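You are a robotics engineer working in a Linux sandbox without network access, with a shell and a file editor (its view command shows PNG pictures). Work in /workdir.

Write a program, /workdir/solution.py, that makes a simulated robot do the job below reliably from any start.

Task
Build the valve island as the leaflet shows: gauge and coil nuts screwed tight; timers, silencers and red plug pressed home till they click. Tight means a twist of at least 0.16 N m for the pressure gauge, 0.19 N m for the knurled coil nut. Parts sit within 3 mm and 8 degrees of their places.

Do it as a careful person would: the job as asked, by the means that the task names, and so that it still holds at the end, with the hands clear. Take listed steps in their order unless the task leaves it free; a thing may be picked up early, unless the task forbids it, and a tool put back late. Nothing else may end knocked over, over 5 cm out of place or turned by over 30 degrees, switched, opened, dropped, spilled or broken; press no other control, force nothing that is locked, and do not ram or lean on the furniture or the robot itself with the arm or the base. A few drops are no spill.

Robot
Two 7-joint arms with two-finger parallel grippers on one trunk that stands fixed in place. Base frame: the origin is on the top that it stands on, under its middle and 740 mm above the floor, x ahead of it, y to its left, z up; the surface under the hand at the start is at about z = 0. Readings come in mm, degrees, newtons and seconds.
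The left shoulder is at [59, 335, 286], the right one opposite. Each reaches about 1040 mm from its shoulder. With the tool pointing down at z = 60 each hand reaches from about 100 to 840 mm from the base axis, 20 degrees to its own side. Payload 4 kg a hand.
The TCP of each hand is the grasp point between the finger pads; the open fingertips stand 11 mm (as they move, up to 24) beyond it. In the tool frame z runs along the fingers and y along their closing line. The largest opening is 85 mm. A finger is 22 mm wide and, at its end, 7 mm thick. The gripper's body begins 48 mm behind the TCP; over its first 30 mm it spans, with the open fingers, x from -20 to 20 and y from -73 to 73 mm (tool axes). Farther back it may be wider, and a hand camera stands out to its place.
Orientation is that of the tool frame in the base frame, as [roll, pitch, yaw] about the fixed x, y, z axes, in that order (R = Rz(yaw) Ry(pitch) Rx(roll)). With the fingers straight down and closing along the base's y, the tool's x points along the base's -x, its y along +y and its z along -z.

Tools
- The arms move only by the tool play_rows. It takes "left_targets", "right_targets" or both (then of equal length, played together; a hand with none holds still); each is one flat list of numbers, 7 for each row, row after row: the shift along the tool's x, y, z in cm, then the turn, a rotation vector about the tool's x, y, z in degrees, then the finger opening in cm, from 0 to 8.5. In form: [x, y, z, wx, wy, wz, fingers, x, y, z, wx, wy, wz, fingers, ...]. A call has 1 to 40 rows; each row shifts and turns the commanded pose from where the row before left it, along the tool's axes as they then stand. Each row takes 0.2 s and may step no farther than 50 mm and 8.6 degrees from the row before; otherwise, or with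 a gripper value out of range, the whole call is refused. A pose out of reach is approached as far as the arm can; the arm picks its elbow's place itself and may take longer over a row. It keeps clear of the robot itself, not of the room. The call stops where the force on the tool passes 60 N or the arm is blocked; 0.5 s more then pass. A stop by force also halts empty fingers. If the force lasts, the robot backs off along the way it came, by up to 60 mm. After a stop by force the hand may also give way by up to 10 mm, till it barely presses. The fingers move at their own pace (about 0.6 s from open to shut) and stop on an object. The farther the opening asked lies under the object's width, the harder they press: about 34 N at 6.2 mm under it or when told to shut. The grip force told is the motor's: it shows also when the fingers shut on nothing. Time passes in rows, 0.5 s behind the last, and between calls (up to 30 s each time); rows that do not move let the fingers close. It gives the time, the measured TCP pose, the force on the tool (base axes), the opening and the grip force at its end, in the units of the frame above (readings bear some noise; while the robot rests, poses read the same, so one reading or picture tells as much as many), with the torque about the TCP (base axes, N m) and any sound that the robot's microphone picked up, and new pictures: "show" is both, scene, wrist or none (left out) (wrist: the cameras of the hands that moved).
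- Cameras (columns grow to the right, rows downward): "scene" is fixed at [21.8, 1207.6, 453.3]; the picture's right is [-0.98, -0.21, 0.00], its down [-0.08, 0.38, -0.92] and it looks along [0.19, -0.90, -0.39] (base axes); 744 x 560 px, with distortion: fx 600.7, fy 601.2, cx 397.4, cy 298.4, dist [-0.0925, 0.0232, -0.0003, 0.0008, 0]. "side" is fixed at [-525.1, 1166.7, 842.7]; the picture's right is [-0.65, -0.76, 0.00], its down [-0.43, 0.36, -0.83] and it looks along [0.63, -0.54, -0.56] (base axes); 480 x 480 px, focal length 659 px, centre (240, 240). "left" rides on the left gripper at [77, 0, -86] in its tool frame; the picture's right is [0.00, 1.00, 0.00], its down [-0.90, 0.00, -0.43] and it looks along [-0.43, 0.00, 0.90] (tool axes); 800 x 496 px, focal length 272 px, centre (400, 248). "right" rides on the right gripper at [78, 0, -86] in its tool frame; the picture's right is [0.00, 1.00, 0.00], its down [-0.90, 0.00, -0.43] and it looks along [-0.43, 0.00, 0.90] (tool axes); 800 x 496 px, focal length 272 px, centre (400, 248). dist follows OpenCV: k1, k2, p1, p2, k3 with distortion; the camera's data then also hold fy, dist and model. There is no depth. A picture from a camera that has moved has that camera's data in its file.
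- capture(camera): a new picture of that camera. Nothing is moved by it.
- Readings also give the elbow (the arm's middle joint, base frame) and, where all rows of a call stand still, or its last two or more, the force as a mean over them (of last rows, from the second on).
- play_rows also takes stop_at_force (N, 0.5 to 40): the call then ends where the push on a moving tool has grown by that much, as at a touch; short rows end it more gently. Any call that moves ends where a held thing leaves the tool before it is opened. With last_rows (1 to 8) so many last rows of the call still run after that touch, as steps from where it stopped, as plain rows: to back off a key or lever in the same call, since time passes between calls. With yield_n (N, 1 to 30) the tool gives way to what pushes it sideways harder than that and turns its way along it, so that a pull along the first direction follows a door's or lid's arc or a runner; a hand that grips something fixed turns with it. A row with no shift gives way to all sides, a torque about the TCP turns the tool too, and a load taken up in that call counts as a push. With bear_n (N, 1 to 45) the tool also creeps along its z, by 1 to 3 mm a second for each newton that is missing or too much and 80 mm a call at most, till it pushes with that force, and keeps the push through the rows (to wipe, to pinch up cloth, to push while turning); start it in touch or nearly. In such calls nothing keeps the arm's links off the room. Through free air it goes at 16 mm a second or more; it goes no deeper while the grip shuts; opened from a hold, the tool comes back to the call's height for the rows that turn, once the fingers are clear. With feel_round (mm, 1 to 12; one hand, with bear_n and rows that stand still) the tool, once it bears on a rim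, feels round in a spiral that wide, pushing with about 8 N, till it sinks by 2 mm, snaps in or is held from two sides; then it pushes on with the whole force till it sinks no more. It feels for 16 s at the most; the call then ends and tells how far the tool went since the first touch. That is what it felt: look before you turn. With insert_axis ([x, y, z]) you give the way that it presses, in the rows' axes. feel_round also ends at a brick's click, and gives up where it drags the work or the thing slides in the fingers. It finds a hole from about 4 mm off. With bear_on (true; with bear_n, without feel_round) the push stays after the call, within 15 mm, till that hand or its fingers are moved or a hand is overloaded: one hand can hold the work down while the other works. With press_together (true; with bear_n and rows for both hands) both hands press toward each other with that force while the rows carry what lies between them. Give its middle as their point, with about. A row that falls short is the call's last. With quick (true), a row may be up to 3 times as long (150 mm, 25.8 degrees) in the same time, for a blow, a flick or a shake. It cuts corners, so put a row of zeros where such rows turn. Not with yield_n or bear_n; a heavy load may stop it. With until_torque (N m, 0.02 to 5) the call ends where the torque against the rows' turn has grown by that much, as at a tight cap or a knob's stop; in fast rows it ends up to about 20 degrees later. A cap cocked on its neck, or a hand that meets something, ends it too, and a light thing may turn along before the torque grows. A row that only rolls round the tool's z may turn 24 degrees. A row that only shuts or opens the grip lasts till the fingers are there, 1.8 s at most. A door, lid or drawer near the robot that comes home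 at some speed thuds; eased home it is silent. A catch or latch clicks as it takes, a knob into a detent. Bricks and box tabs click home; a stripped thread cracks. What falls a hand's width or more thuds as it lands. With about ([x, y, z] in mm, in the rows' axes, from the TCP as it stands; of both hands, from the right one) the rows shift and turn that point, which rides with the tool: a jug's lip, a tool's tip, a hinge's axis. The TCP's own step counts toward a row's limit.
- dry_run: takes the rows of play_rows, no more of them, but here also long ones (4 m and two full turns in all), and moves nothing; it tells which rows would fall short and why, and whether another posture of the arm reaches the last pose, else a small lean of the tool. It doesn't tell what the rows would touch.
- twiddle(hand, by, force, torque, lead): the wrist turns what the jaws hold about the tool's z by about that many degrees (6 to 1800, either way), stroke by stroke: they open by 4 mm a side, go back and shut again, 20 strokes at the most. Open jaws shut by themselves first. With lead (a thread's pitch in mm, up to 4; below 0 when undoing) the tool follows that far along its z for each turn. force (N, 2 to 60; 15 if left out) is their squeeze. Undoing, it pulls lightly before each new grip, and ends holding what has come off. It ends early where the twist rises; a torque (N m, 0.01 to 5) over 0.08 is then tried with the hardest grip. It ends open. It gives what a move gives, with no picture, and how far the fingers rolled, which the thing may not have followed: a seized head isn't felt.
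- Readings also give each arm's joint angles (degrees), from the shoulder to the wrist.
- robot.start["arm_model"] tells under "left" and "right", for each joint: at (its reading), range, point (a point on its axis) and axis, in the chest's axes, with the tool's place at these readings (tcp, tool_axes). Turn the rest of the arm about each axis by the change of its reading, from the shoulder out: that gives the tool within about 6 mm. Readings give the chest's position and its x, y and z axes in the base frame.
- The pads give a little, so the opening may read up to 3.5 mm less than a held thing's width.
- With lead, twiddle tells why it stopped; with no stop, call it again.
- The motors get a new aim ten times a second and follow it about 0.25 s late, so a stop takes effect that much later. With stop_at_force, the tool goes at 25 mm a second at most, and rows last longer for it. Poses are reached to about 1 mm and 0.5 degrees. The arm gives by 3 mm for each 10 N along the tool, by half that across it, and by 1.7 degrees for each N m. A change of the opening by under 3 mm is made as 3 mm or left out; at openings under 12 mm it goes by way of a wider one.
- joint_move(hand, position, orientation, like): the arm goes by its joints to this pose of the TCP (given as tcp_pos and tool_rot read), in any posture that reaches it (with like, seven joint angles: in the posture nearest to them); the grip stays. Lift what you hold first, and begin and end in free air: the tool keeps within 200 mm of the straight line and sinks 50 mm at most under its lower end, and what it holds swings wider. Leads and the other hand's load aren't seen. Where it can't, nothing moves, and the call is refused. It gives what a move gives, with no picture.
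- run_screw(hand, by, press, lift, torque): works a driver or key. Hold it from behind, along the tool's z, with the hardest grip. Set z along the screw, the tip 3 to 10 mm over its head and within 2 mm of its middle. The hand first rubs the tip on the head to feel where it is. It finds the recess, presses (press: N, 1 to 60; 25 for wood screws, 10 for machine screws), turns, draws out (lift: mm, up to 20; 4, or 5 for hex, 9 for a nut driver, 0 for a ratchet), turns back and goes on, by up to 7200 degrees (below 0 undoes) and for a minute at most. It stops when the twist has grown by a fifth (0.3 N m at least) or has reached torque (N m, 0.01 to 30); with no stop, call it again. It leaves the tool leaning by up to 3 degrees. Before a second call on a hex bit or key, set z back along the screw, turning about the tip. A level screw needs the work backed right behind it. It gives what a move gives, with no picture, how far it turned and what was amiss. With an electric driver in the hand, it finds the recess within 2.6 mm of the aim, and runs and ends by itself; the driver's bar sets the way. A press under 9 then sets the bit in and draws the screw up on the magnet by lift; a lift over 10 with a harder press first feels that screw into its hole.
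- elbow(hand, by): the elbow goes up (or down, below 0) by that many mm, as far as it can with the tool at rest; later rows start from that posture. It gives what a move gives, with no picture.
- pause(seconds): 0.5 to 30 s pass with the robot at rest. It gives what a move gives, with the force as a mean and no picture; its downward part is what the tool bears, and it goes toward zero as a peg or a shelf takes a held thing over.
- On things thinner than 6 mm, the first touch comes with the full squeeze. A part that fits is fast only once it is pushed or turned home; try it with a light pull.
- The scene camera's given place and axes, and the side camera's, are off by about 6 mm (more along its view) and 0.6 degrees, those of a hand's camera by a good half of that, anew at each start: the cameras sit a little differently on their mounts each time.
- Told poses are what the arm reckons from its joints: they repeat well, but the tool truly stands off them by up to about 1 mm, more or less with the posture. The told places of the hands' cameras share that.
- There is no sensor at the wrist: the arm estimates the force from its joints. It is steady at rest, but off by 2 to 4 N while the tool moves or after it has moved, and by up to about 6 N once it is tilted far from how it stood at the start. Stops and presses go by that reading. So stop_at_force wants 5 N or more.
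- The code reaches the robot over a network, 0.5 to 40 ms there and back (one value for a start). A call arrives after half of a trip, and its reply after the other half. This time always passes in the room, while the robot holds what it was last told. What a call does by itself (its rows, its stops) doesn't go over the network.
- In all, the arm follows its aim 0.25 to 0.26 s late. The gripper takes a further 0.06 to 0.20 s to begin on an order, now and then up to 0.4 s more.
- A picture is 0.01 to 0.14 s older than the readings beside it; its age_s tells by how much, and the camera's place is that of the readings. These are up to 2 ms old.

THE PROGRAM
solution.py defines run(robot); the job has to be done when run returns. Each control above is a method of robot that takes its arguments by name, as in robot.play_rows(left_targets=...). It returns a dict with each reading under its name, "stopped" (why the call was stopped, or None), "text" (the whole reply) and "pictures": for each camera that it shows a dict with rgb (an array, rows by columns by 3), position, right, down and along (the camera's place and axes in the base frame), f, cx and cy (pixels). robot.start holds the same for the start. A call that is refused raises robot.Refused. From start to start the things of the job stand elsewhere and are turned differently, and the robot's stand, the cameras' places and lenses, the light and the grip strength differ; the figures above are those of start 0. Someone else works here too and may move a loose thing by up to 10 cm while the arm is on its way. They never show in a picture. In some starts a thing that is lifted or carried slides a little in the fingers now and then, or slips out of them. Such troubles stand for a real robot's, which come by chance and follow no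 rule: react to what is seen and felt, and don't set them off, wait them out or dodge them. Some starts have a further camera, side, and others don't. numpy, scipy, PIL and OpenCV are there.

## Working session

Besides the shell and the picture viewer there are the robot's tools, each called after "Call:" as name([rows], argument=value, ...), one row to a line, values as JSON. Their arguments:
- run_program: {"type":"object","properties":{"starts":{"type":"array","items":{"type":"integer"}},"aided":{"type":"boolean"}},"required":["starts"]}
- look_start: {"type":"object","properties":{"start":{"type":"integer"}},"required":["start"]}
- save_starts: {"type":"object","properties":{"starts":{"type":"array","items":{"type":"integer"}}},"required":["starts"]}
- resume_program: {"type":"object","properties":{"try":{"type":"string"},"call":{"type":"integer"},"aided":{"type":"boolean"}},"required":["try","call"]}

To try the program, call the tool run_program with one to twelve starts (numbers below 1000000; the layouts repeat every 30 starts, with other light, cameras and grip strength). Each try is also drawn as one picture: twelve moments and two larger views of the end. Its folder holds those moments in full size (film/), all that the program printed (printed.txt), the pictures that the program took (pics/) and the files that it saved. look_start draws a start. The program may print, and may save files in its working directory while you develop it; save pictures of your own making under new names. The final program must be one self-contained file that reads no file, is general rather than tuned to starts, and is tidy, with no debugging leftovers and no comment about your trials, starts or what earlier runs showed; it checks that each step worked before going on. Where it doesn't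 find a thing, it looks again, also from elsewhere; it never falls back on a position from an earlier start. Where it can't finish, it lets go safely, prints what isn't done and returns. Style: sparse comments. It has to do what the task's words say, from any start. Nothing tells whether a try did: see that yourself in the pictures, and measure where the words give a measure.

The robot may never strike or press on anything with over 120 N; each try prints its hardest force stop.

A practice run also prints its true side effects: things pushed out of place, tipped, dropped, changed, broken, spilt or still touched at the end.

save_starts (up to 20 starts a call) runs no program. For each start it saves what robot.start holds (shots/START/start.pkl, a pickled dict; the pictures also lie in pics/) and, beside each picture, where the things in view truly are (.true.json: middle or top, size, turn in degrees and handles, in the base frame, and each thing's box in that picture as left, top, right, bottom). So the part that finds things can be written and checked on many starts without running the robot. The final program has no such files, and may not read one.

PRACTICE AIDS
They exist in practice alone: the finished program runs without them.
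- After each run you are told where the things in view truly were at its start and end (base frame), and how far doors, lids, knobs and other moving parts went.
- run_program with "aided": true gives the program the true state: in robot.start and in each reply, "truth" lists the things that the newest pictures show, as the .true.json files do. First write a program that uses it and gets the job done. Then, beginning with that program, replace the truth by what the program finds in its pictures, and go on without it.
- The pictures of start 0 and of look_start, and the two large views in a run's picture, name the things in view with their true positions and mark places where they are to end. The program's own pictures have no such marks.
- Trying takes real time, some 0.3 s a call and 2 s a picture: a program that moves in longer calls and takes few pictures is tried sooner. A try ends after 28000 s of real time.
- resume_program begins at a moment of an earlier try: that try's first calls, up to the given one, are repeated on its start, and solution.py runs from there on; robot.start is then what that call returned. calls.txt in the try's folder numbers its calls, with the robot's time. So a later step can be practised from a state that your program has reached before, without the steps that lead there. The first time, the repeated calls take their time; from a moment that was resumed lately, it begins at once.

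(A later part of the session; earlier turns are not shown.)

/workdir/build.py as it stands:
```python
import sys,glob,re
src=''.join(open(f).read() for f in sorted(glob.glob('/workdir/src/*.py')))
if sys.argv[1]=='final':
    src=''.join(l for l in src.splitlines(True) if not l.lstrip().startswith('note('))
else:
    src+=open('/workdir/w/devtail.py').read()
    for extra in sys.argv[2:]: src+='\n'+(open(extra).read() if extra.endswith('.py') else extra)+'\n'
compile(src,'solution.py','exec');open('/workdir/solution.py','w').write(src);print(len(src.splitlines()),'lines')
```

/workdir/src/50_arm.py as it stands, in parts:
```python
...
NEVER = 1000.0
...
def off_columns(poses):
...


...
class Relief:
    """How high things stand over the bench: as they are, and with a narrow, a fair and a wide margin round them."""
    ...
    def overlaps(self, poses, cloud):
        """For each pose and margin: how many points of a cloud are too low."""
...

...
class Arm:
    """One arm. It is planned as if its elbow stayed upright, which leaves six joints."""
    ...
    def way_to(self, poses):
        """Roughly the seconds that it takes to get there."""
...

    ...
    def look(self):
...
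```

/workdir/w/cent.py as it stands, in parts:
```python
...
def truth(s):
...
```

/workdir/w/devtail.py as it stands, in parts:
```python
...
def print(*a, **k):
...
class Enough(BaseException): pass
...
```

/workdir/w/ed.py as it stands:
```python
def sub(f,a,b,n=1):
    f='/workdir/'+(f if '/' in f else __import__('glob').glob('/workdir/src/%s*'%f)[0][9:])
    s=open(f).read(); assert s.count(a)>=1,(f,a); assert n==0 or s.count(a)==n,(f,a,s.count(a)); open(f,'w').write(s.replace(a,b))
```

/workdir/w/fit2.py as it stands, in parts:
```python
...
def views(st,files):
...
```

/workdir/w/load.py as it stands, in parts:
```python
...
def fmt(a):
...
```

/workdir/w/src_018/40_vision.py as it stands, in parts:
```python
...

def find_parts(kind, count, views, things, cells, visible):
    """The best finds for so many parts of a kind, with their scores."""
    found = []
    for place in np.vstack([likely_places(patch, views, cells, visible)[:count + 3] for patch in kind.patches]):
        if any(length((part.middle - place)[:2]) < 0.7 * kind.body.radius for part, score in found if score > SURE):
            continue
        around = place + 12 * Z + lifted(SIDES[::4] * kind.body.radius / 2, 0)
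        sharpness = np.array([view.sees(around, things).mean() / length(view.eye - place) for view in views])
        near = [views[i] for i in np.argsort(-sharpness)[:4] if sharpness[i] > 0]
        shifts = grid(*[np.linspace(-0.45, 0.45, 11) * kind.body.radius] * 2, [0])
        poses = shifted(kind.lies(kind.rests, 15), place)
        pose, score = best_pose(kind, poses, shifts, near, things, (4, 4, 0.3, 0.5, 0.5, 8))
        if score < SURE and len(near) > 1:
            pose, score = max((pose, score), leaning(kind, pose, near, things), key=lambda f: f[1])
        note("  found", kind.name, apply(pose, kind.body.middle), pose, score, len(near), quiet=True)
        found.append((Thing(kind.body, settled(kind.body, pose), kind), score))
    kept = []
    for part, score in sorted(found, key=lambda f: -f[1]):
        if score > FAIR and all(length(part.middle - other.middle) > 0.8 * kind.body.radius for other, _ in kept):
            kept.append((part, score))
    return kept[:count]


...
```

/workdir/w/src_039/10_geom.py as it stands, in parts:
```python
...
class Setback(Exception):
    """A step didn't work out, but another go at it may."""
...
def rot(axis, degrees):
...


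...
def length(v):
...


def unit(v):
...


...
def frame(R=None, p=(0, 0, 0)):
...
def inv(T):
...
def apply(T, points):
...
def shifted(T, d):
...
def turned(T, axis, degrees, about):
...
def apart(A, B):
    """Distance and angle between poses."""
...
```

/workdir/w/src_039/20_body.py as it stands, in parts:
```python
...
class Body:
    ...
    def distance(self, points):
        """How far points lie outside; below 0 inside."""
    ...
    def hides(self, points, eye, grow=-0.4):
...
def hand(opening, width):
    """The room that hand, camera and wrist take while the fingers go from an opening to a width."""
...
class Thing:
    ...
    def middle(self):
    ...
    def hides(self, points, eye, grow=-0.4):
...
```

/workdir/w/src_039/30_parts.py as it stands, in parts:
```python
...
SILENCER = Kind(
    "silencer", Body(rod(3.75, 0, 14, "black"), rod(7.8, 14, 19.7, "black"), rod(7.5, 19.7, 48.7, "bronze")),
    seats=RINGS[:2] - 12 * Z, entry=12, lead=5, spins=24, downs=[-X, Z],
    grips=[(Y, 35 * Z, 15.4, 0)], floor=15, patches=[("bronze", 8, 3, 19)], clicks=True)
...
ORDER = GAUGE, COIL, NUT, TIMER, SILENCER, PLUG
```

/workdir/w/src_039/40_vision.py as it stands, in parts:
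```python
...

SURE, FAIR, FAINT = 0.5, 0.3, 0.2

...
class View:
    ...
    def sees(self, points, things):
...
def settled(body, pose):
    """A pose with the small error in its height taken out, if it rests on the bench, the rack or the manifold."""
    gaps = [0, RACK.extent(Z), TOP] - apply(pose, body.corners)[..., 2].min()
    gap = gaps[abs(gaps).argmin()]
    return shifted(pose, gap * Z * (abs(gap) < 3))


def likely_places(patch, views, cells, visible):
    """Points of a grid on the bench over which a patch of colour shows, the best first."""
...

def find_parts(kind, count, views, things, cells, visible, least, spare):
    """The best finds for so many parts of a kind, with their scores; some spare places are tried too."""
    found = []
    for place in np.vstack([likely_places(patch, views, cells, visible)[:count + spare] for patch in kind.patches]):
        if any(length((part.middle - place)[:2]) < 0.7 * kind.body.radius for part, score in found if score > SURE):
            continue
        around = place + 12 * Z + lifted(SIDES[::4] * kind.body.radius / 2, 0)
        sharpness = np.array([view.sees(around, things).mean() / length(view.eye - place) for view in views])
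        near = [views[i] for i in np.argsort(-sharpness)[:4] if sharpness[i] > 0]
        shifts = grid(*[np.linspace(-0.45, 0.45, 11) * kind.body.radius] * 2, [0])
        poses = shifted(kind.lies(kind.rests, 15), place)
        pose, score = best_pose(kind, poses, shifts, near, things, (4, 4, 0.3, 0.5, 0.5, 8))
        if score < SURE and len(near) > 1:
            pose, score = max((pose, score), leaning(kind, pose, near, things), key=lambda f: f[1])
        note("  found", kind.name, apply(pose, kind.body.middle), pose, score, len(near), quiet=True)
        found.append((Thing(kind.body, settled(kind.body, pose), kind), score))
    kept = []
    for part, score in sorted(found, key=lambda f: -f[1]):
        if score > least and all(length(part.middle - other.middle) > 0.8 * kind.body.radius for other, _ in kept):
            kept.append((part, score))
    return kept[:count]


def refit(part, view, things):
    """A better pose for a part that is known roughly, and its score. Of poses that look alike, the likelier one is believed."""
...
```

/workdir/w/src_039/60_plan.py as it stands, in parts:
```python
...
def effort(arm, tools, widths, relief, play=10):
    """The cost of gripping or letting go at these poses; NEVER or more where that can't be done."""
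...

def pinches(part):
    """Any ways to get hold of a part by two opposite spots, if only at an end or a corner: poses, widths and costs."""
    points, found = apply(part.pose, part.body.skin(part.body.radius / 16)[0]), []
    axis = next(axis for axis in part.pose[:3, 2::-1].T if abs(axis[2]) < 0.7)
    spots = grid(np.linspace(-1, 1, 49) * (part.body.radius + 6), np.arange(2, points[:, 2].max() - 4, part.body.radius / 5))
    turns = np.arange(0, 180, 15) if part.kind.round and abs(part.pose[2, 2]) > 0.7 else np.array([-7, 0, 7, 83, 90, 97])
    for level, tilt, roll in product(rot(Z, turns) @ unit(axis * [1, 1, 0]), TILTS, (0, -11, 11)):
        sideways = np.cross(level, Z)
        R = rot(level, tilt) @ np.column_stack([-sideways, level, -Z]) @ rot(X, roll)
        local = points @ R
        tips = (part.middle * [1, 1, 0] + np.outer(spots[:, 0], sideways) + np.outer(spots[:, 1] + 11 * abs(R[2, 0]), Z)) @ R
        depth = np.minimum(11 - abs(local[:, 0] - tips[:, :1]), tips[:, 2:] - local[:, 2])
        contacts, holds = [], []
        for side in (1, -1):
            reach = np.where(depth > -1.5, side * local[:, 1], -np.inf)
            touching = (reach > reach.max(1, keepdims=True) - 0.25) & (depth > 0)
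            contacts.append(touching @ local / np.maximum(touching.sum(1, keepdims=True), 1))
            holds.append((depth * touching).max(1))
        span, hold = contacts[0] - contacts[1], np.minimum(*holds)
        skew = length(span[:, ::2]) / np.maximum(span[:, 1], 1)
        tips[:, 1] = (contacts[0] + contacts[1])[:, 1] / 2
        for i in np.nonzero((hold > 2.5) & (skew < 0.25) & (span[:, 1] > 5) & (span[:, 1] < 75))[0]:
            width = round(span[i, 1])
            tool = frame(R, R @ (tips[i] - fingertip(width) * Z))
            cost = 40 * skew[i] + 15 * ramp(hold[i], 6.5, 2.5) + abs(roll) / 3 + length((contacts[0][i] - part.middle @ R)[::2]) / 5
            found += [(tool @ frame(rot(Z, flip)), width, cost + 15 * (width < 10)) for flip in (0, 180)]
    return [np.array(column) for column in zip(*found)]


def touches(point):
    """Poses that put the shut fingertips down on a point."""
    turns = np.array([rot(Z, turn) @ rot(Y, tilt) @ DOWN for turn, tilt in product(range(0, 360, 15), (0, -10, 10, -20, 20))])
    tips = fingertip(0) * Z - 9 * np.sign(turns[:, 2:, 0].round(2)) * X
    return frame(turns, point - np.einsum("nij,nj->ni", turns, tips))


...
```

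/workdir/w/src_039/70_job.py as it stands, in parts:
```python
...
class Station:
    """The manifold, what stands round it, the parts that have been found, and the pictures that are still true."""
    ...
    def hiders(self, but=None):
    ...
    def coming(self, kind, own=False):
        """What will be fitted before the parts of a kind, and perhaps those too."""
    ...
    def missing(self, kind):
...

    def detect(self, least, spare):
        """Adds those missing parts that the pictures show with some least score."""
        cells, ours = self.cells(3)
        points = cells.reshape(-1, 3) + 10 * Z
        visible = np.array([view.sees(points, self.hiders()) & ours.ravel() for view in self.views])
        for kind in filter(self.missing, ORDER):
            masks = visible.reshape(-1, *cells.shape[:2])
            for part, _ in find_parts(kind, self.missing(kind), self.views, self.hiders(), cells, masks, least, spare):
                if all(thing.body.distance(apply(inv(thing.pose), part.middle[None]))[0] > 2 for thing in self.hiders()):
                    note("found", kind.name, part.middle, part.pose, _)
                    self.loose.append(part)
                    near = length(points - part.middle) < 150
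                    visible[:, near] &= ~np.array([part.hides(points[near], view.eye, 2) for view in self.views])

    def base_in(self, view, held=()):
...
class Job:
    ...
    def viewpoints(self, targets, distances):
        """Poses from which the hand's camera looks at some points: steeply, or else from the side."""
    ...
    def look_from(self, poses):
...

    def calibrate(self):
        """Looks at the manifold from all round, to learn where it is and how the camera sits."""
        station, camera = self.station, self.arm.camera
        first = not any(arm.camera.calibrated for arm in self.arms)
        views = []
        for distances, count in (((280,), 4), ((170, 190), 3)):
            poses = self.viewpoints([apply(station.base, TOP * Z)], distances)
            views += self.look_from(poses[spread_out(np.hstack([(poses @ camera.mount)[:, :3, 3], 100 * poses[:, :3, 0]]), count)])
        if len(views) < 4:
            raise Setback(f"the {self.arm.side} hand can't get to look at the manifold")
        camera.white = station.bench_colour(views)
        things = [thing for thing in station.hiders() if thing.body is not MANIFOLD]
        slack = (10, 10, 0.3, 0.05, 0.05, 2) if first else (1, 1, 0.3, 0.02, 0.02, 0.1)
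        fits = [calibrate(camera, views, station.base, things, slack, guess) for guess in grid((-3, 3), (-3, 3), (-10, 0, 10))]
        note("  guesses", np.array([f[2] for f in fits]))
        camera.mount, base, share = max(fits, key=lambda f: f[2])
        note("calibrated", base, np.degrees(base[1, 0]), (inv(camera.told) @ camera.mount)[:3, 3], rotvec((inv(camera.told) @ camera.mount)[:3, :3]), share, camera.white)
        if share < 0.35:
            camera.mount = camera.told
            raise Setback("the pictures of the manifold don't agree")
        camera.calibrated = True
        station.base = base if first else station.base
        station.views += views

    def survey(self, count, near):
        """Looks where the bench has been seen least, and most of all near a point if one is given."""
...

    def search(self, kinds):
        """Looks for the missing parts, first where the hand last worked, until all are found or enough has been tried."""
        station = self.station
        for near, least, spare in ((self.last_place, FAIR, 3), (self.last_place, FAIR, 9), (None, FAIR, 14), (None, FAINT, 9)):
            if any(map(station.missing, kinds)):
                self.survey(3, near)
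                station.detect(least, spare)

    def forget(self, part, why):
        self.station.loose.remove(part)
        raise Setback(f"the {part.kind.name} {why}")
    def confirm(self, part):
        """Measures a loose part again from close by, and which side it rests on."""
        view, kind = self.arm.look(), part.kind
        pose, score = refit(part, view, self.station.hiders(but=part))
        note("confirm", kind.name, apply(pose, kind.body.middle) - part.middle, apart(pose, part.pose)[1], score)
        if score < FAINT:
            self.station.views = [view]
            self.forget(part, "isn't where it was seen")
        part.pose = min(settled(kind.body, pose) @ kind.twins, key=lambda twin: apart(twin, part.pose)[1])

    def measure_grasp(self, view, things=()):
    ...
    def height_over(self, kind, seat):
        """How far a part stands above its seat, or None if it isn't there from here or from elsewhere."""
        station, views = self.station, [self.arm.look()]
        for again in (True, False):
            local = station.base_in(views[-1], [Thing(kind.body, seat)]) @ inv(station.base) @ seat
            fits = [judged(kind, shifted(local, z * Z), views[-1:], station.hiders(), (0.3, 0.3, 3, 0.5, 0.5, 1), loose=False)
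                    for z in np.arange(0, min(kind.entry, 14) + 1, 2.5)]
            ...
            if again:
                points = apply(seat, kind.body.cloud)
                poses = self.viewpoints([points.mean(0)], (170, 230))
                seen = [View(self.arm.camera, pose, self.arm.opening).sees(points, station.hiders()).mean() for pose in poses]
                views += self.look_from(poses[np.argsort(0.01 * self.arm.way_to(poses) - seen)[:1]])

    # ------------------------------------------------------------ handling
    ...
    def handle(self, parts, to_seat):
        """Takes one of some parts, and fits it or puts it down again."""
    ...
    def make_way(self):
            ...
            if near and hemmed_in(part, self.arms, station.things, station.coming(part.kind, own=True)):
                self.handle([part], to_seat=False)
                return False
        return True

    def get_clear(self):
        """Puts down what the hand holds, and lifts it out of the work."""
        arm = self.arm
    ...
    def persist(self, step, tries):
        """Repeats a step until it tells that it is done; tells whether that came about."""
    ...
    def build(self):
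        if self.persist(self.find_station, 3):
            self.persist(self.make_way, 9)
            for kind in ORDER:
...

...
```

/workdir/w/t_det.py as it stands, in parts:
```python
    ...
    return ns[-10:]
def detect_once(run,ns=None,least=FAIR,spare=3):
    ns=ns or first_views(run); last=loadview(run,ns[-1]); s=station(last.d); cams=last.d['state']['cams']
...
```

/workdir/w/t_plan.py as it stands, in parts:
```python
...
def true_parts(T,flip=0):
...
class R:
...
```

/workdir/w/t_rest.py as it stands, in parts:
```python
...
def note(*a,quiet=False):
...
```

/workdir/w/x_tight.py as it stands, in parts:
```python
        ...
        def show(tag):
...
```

```bash
cd /workdir && cat > w/t_p13.py <<'EOF'
import sys; sys.argv=sys.argv[:1]+sys.argv[1:]
src=open('/workdir/w/t_plan.py').read().split("if __name__")[0]; exec(src)
rb=R(13);arms=[Arm(rb,s) for s in ('left','right')]
rng=np.random.default_rng(1)
def scene(noise=1,tilt=1):
    base=frame(rot(Z,rng.normal(0,.25)*noise),np.array([210.2,215,0])+rng.normal(0,.4,3)*[1,1,0]*noise)
    loose=true_parts(truth(13)); part=min(loose,key=lambda p:length(p.middle-[138,302,8]))
    part.pose=shifted(turned(turned(part.pose,Z,rng.normal(0,1)*noise,part.middle),X,rng.normal(0,.7)*noise*tilt,part.middle),rng.normal(0,.7,3)*[1,1,0]*noise); part.pose=settled(part.body,part.pose)
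    S=Station();S.base=base;S.loose=loose
    return S,part
def best(S,part,more=(),show=False):
    tools,widths,cost=pinches(part); rel=Relief([t for t in S.things if t is not part]+list(more))
    c=np.array([effort(a,tools,widths,rel,5)+cost for a in arms])
    if show:
        for k in np.argsort(c.ravel())[:show]:
            a,i=np.unravel_index(k,c.shape); print('   ',a,'%.0f'%c[a,i],'own %.0f'%cost[i],fmt(tools[i]),widths[i],'col %.1f'%off_columns(tools[i]),rel.overlaps(tools[[i]],hand(widths[i]+5,widths[i]).cloud)[0])
    return c.min(),(c<NEVER).sum(),len(tools)
if __name__=='__main__':
    S,part=scene(0); print(fmt(part.pose)); t=time.time(); print(best(S,part,show=8),time.time()-t)
    print('with coming',best(S,part,S.coming(SILENCER),show=3))
    for tilt in (1,0):
        print([ '%.0f/%d'%best(*scene(1,tilt))[:2] for i in range(16)])
EOF
python w/t_p13.py
```

```text
<[136.3, 277.7, 7.8] z[0.07, 1.0, 0.0] x[-0.0, -0.0, 1.0]>
    1 37 own 17 <[139.7, 301.9, 31.7] z[-0.37, 0.07, -0.93] x[0.91, -0.18, -0.37]> 49 col 11.9 [  0   0  15 143]
    1 145 own 10 <[138.5, 302.1, 26.6] z[-0.37, 0.07, -0.93] x[0.91, -0.18, -0.37]> 49 col 10.6 [  0   6  25 170]
    1 1005 own 1 <[140.6, 301.8, 24.1] z[0.0, 0.0, -1.0] x[-1.0, 0.07, 0.0]> 49 col -50.4 [205 211 249 383]
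    1 1005 own 1 <[134.1, 302.3, 24.1] z[0.0, 0.0, -1.0] x[1.0, -0.07, 0.0]> 49 col -30.9 [106 113 141 326]
    1 1005 own 1 <[139.3, 301.9, 24.1] z[0.0, 0.0, -1.0] x[-1.0, 0.07, 0.0]> 49 col -50.5 [208 211 237 390]
    1 1005 own 1 <[140.6, 301.8, 24.1] z[0.0, 0.0, -1.0] x[1.0, -0.07, 0.0]> 49 col -24.6 [110 123 163 301]
    1 1005 own 1 <[135.4, 302.2, 24.1] z[0.0, 0.0, -1.0] x[-1.0, 0.07, 0.0]> 49 col -52.8 [199 199 226 395]
    1 1005 own 1 <[139.3, 301.9, 24.1] z[0.0, 0.0, -1.0] x[1.0, -0.07, 0.0]> 49 col -25.9 [115 123 151 313]
(np.float64(36.80537661330755), np.int64(2), 3862) 0.6172788143157959
    1 1005 own 1 <[136.7, 302.1, 24.1] z[0.0, 0.0, -1.0] x[1.0, -0.07, 0.0]> 49 col -28.4 [105 106 131 317]
    1 1005 own 1 <[135.4, 302.2, 24.1] z[0.0, 0.0, -1.0] x[-1.0, 0.07, 0.0]> 49 col -52.8 [199 199 226 395]
    1 1005 own 1 <[141.9, 301.7, 24.1] z[0.0, 0.0, -1.0] x[1.0, -0.07, 0.0]> 49 col -23.3 [ 86 131 164 315]
with coming (np.float64(1004.5319558521561), np.int64(0), 3862)
['37/2', '143/1', '38/3', '36/3', '138/2', '36/3', '37/3', '79/3', '40/4', '84/2', '161/1', '1005/0', '140/2', '1005/0', '36/2', '100/1']
['37/4', '38/2', '38/4', '39/4', '79/2', '35/3', '36/2', '81/2', '38/3', '36/2', '38/5', '38/3', '37/2', '82/2', '85/4', '85/4']
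```

```bash
cd /workdir && cat > w/t_p13b.py <<'EOF'
exec(open('/workdir/w/t_p13.py').read().split("if __name__=='__main__':\n    S,part")[0])
import inspect
code=open('/workdir/src/60_plan.py').read(); code=code[code.index('def pinches'):code.index('def touches')]
def variant(*subs):
    c=code
    for a,b in subs:
        assert a in c,a; c=c.replace(a,b)
    exec(c,globals())
variant(('[-7, 0, 7, 83, 90, 97]','[-14,-10.5,-7,-3.5,0,3.5,7,10.5,14]'),('TILTS, (0, -11, 11)','np.arange(-40,41,4), (0,-5.5,5.5, -11, 11)'),('part.body.radius / 5)','1.25)'))
S,part=scene(0); t=time.time(); print(best(S,part,show=25),time.time()-t)
print('with coming',best(S,part,S.coming(SILENCER),show=5))
EOF
python w/t_p13b.py
```

```text
    1 34 own 14 <[139.1, 302.1, 27.8] z[-0.39, 0.1, -0.91] x[0.88, -0.23, -0.41]> 50 col 14.9 [  0   0  14 163]
    1 35 own 12 <[140.4, 301.8, 30.4] z[-0.4, 0.08, -0.91] x[0.9, -0.17, -0.41]> 49 col 16.2 [  0   0  20 150]
    1 35 own 13 <[140.3, 301.7, 28.9] z[-0.33, 0.11, -0.94] x[0.89, -0.29, -0.34]> 50 col 8.8 [  0   0  16 165]
    1 36 own 16 <[139.1, 302.1, 29.0] z[-0.39, 0.1, -0.91] x[0.88, -0.23, -0.41]> 50 col 14.9 [  0   0  13 159]
    1 36 own 14 <[141.6, 301.3, 29.0] z[-0.39, 0.13, -0.91] x[0.87, -0.28, -0.41]> 50 col 17.5 [  0   0  20 167]
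    1 37 own 17 <[140.3, 301.7, 30.2] z[-0.33, 0.11, -0.94] x[0.89, -0.29, -0.34]> 50 col 8.8 [  0   0  12 161]
    1 37 own 17 <[140.4, 301.8, 31.7] z[-0.4, 0.08, -0.91] x[0.9, -0.17, -0.41]> 49 col 16.2 [  0   0  15 144]
    1 38 own 14 <[135.2, 302.2, 30.4] z[-0.41, 0.0, -0.91] x[0.91, -0.01, -0.41]> 49 col 9.2 [  0   0  21 149]
    1 38 own 16 <[139.2, 302.0, 30.4] z[-0.4, 0.08, -0.91] x[0.9, -0.17, -0.41]> 49 col 14.9 [  0   0  18 142]
    1 38 own 17 <[135.2, 302.2, 31.7] z[-0.41, 0.0, -0.91] x[0.91, -0.01, -0.41]> 49 col 9.2 [  0   0  16 147]
    1 38 own 15 <[141.5, 301.4, 28.9] z[-0.33, 0.09, -0.94] x[0.91, -0.24, -0.34]> 50 col 10.1 [  0   0  20 175]
    1 39 own 17 <[141.6, 301.3, 30.3] z[-0.39, 0.13, -0.91] x[0.87, -0.28, -0.41]> 50 col 17.5 [  0   0  18 154]
    1 40 own 18 <[139.9, 299.9, 30.2] z[-0.37, 0.19, -0.91] x[0.88, -0.23, -0.41]> 50 col 17.5 [  0   0  16 162]
    1 40 own 15 <[140.9, 299.6, 28.6] z[-0.24, 0.16, -0.96] x[0.93, -0.24, -0.28]> 50 col 4.4 [  0   0  22 182]
    1 74 own 4 <[140.3, 301.8, 26.4] z[-0.33, 0.09, -0.94] x[0.91, -0.24, -0.34]> 50 col 8.8 [  0   1  23 199]
    1 77 own 9 <[140.4, 301.7, 27.8] z[-0.39, 0.1, -0.91] x[0.88, -0.23, -0.41]> 50 col 16.2 [  0   1  19 175]
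    1 77 own 9 <[140.3, 301.8, 27.7] z[-0.33, 0.09, -0.94] x[0.91, -0.24, -0.34]> 50 col 8.8 [  0   1  20 178]
    1 78 own 9 <[140.3, 301.8, 29.1] z[-0.34, 0.07, -0.94] x[0.92, -0.18, -0.34]> 49 col 8.8 [  0   1  23 160]
    1 78 own 10 <[140.3, 301.7, 26.4] z[-0.33, 0.11, -0.94] x[0.89, -0.29, -0.34]> 50 col 8.8 [  0   1  20 186]
    1 78 own 11 <[140.3, 301.7, 27.7] z[-0.33, 0.11, -0.94] x[0.89, -0.29, -0.34]> 50 col 8.8 [  0   1  17 169]
    1 79 own 11 <[141.6, 301.3, 27.8] z[-0.39, 0.13, -0.91] x[0.87, -0.28, -0.41]> 50 col 17.5 [  0   1  20 172]
    1 79 own 12 <[140.4, 301.7, 29.0] z[-0.39, 0.1, -0.91] x[0.88, -0.23, -0.41]> 50 col 16.2 [  0   1  17 171]
    1 80 own 14 <[140.3, 301.8, 30.3] z[-0.34, 0.07, -0.94] x[0.92, -0.18, -0.34]> 49 col 8.8 [  0   1  18 155]
    1 81 own 16 <[139.0, 302.0, 31.6] z[-0.34, 0.07, -0.94] x[0.92, -0.18, -0.34]> 49 col 7.5 [  0   1  12 142]
    1 81 own 13 <[140.3, 301.8, 28.9] z[-0.33, 0.09, -0.94] x[0.91, -0.24, -0.34]> 50 col 8.8 [  0   1  18 174]
(np.float64(34.03453775987367), np.int64(97), 44590) 18.74612307548523
    1 1005 own 1 <[140.6, 301.8, 24.1] z[0.0, 0.0, -1.0] x[-1.0, 0.07, 0.0]> 49 col -50.4 [205 211 249 383]
    1 1005 own 1 <[141.9, 301.7, 24.1] z[0.0, 0.0, -1.0] x[1.0, -0.07, 0.0]> 49 col -23.3 [ 86 131 164 315]
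    1 1005 own 1 <[134.1, 302.3, 24.1] z[0.0, 0.0, -1.0] x[1.0, -0.07, 0.0]> 49 col -30.9 [106 113 141 326]
    1 1005 own 1 <[134.1, 302.3, 24.1] z[0.0, 0.0, -1.0] x[-1.0, 0.07, 0.0]> 49 col -54.0 [199 199 230 403]
    1 1005 own 1 <[135.4, 302.2, 24.1] z[0.0, 0.0, -1.0] x[1.0, -0.07, 0.0]> 49 col -29.6 [106 108 137 318]
with coming (np.float64(1004.5319558521561), np.int64(0), 44590)
```

```bash
cd /workdir && cat > w/e41.py <<'EOF'
exec(open('w/ed.py').read())
sub('40','''    """A pose with the small error in its height taken out, if it rests on the bench, the rack or the manifold."""
''','''    """A pose with the small errors in tilt and height taken out, if it rests on the bench, the rack or the manifold."""
    if abs(pose[2, 2]) < 0.06:
        pose = turned(pose, unit(np.cross(Z, pose[:3, 2])), np.degrees(pose[2, 2]), apply(pose, body.middle))
''')
sub('40','''def find_parts(kind, count, views, things, cells, visible, least, spare):
    """The best finds for so many parts of a kind, with their scores; some spare places are tried too."""
    found = []
    for place in np.vstack([likely_places(patch, views, cells, visible)[:count + spare] for patch in kind.patches]):''',
'''def find_parts(kind, count, views, things, cells, visible):
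    """What is found of a kind at so many likely places: parts with their scores, the best first."""
    found = []
    for place in np.vstack([likely_places(patch, views, cells, visible)[:count] for patch in kind.patches]):''')
sub('40','''        if score > least and all(length(part.middle - other.middle) > 0.8 * kind.body.radius for other, _ in kept):
            kept.append((part, score))
    return kept[:count]''','''        if all(length(part.middle - other.middle) > 0.8 * kind.body.radius for other, _ in kept):
            kept.append((part, score))
    return kept''')
sub('70','''    def detect(self, least, spare):
        """Adds those missing parts that the pictures show with some least score."""
        cells, ours = self.cells(3)
        points = cells.reshape(-1, 3) + 10 * Z
''','''    def has_room(self, part):
        return all(thing.body.distance(apply(inv(thing.pose), part.middle[None]))[0] > 2 for thing in self.hiders())

    def detect(self, least, spare):
        """Adds those missing parts that the pictures show with some least score; gives the best doubtful find of each kind."""
        cells, ours = self.cells(3)
        points, doubtful = cells.reshape(-1, 3) + 10 * Z, {}
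''')
sub('70','''            for part, _ in find_parts(kind, self.missing(kind), self.views, self.hiders(), cells, masks, least, spare):
                if all(thing.body.distance(apply(inv(thing.pose), part.middle[None]))[0] > 2 for thing in self.hiders()):
                    note("found", kind.name, part.middle, part.pose, _)
                    self.loose.append(part)
                    near = length(points - part.middle) < 150
                    visible[:, near] &= ~np.array([part.hides(points[near], view.eye, 2) for view in self.views])
''','''            for part, score in find_parts(kind, self.missing(kind) + spare, self.views, self.hiders(), cells, masks):
                if score < HINT or not self.missing(kind) or not self.has_room(part):
                    continue
                if score < least:
                    doubtful.setdefault(kind, part)
                    break
                note("found", kind.name, part.middle, part.pose, score)
                self.loose.append(part)
                near = length(points - part.middle) < 150
                visible[:, near] &= ~np.array([part.hides(points[near], view.eye, 2) for view in self.views])
        return list(doubtful.values())
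''')
sub('40','SURE, FAIR, FAINT = 0.5, 0.3, 0.2','SURE, FAIR, FAINT, HINT = 0.5, 0.3, 0.2, 0.08')
sub('70','''    def calibrate(self):
''','''    def look_at(self, thing):
        """A picture from where most of a thing shows; none if the hand doesn't get there."""
        points, things = apply(thing.pose, thing.body.cloud), self.station.hiders()
        poses = self.viewpoints([points.mean(0)], (170, 230))
        seen = [View(self.arm.camera, pose, self.arm.opening).sees(points, things).mean() for pose in poses]
        return self.look_from(poses[np.argsort(0.01 * self.arm.way_to(poses) - seen)[:1]])

    def calibrate(self):
''')
sub('70','''                points = apply(seat, kind.body.cloud)
                poses = self.viewpoints([points.mean(0)], (170, 230))
                seen = [View(self.arm.camera, pose, self.arm.opening).sees(points, station.hiders()).mean() for pose in poses]
                views += self.look_from(poses[np.argsort(0.01 * self.arm.way_to(poses) - seen)[:1]])
''','''                views += self.look_at(Thing(kind.body, seat))
''')
sub('70','''    def search(self, kinds):
''','''    def inspect(self, part):
        """Looks closely at a doubtful find, and takes it for true if it then shows well."""
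        station = self.station
        for view in self.look_at(part):
            pose, score = refit(part, view, station.hiders())
            note("inspect", part.kind.name, part.middle, apply(pose, part.body.middle), score)
            part.pose = settled(part.body, pose)
            station.views.append(view)
            if score > FAIR and station.has_room(part):
                station.loose.append(part)

    def search(self, kinds):
''')
sub('70','''                station.detect(least, spare)
''','''                for part in station.detect(least, spare):
                    with suppress(Setback):
                        self.inspect(part)
''')
sub('70','''        view, kind = self.arm.look(), part.kind
        pose, score = refit(part, view, self.station.hiders(but=part))
''','''        view, kind, things = self.arm.look(), part.kind, self.station.hiders(but=part)
        pose, score = refit(part, view, things)
''')
sub('70','''        if score < FAINT:
            self.station.views = [view]
            self.forget(part, "isn't where it was seen")
        part.pose = min(settled(kind.body, pose) @ kind.twins, key=lambda twin: apart(twin, part.pose)[1])
''','''        if score > FAINT:
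            part.pose = min(settled(kind.body, pose) @ kind.twins, key=lambda twin: apart(twin, part.pose)[1])
        elif view.sees(apply(part.pose, kind.body.cloud), things).mean() > 0.35:  # Or else too little of it would show.
            self.station.views = [view]
            self.forget(part, "isn't where it was seen")
''')
sub('70','''                self.handle([part], to_seat=False)
                return False
        return True
''','''                self.handle([part], to_seat=False)
                return False
        if any(map(station.missing, ORDER)):
            raise Setback("not every part has been seen")
        return True
''')
sub('70','self.persist(self.make_way, 9)','self.persist(self.make_way, 14)')
EOF
python w/e41.py && diff -r src w/src_039 | grep -c '^[<>]'; sed -i 's/^def detect_once/def detect_once/' w/t_det.py; export OMP_NUM_THREADS=1 OPENBLAS_NUM_THREADS=1; (python w/t_det.py 035_start50 035_start55 035_start61 037_start104 037_start107 037_start63 037_start68 037_start70 > w/det1a.txt 2>&1 &); python w/t_det.py 040_start133 032_start37 032_start42 032_start47 038_start72 038_start73 038_start74 038_start81; sleep 5; cat w/det1a.txt
```

```text
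80
040_start133 12 missing ['silencer'] bad [] cpu 28 [('silencer', [139.0, 321.0, 8.0], 19)]
032_start37 12 missing ['pressure gauge'] bad [('coil nut', [516.0, 629.0, 7.0], 341)] cpu 27 [('pressure gauge', [421.0, 440.0, 20.0], 269)]
032_start42 12 missing ['pressure gauge'] bad [] cpu 24 [('pressure gauge', [468.0, 137.0, 26.0], 145)]
032_start47 12 missing ['pressure gauge'] bad [] cpu 29 [('pressure gauge', [174.0, 446.0, 21.0], 2)]
038_start72 12 missing ['coil nut'] bad [] cpu 25 [('coil nut', [465.0, 554.0, 12.0], 221)]
038_start73 12 missing ['silencer'] bad [] cpu 29 [('silencer', [139.0, 317.0, 8.0], 15)]
038_start74 12 missing ['pressure gauge'] bad [] cpu 27 [('pressure gauge', [553.0, 188.0, 26.0], 177)]
038_start81 11 missing ['timer', 'silencer'] bad [] cpu 27 [('timer', [426.0, 310.0, 14.0], 3), ('silencer', [323.0, 405.0, 8.0], 3)]
035_start50 12 missing ['timer'] bad [] cpu 28 [('timer', [81.0, 247.0, 14.0], 10)]
035_start55 11 missing ['coil nut', 'silencer'] bad [] cpu 27 [('coil nut', [88.0, 91.0, 8.0], 2), ('silencer', [133.0, 264.0, 8.0], 4)]
035_start61 12 missing ['pressure gauge'] bad [] cpu 21 [('pressure gauge', [439.0, 42.0, 18.0], 435)]
037_start104 12 missing ['pressure gauge'] bad [] cpu 27 [('pressure gauge', [545.0, 175.0, 16.0], 165)]
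037_start107 11 missing ['pressure gauge', 'red plug'] bad [] cpu 30 [('pressure gauge', [176.0, 450.0, 16.0], 6), ('red plug', [280.0, 434.0, 7.0], 1)]
037_start63 12 missing ['red plug'] bad [] cpu 28 [('red plug', [316.0, 381.0, 5.0], 13)]
037_start68 12 missing ['coil'] bad [] cpu 24 [('coil', [476.0, -81.0, 17.0], 4)]
037_start70 12 missing ['silencer'] bad [] cpu 27 [('silencer', [254.0, 779.0, 8.0], 19)]
```

```bash
cd /workdir && cat > w/e41b.py <<'EOF'
exec(open('w/ed.py').read())
sub('70','''        for near, least, spare in ((self.last_place, FAIR, 3), (self.last_place, FAIR, 9), (None, FAIR, 14), (None, FAINT, 9)):
            if any(map(station.missing, kinds)):
                self.survey(3, near)
                for part in station.detect(least, spare):
                    with suppress(Setback):
                        self.inspect(part)
''','''        for attempt, (least, spare) in enumerate(((FAIR, 3), (FAIR, 9), (FAIR, 14), (FAINT, 9))):
            if any(map(station.missing, kinds)):
                self.survey(3, self.last_place if attempt < 2 else None)
                for part in station.detect(least, spare):
                    if attempt > 1 and part.kind in kinds:
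                        with suppress(Setback):
                            self.inspect(part)
''')
EOF
python w/e41b.py && cat > w/x_mw.py <<'EOF'
_adv=Job.advance
def _stop(self,kind): raise Enough()
Job.advance=_stop
EOF
python build.py dev "MAXFAIL=16" w/x_mw.py
```

```text
1786 lines
```

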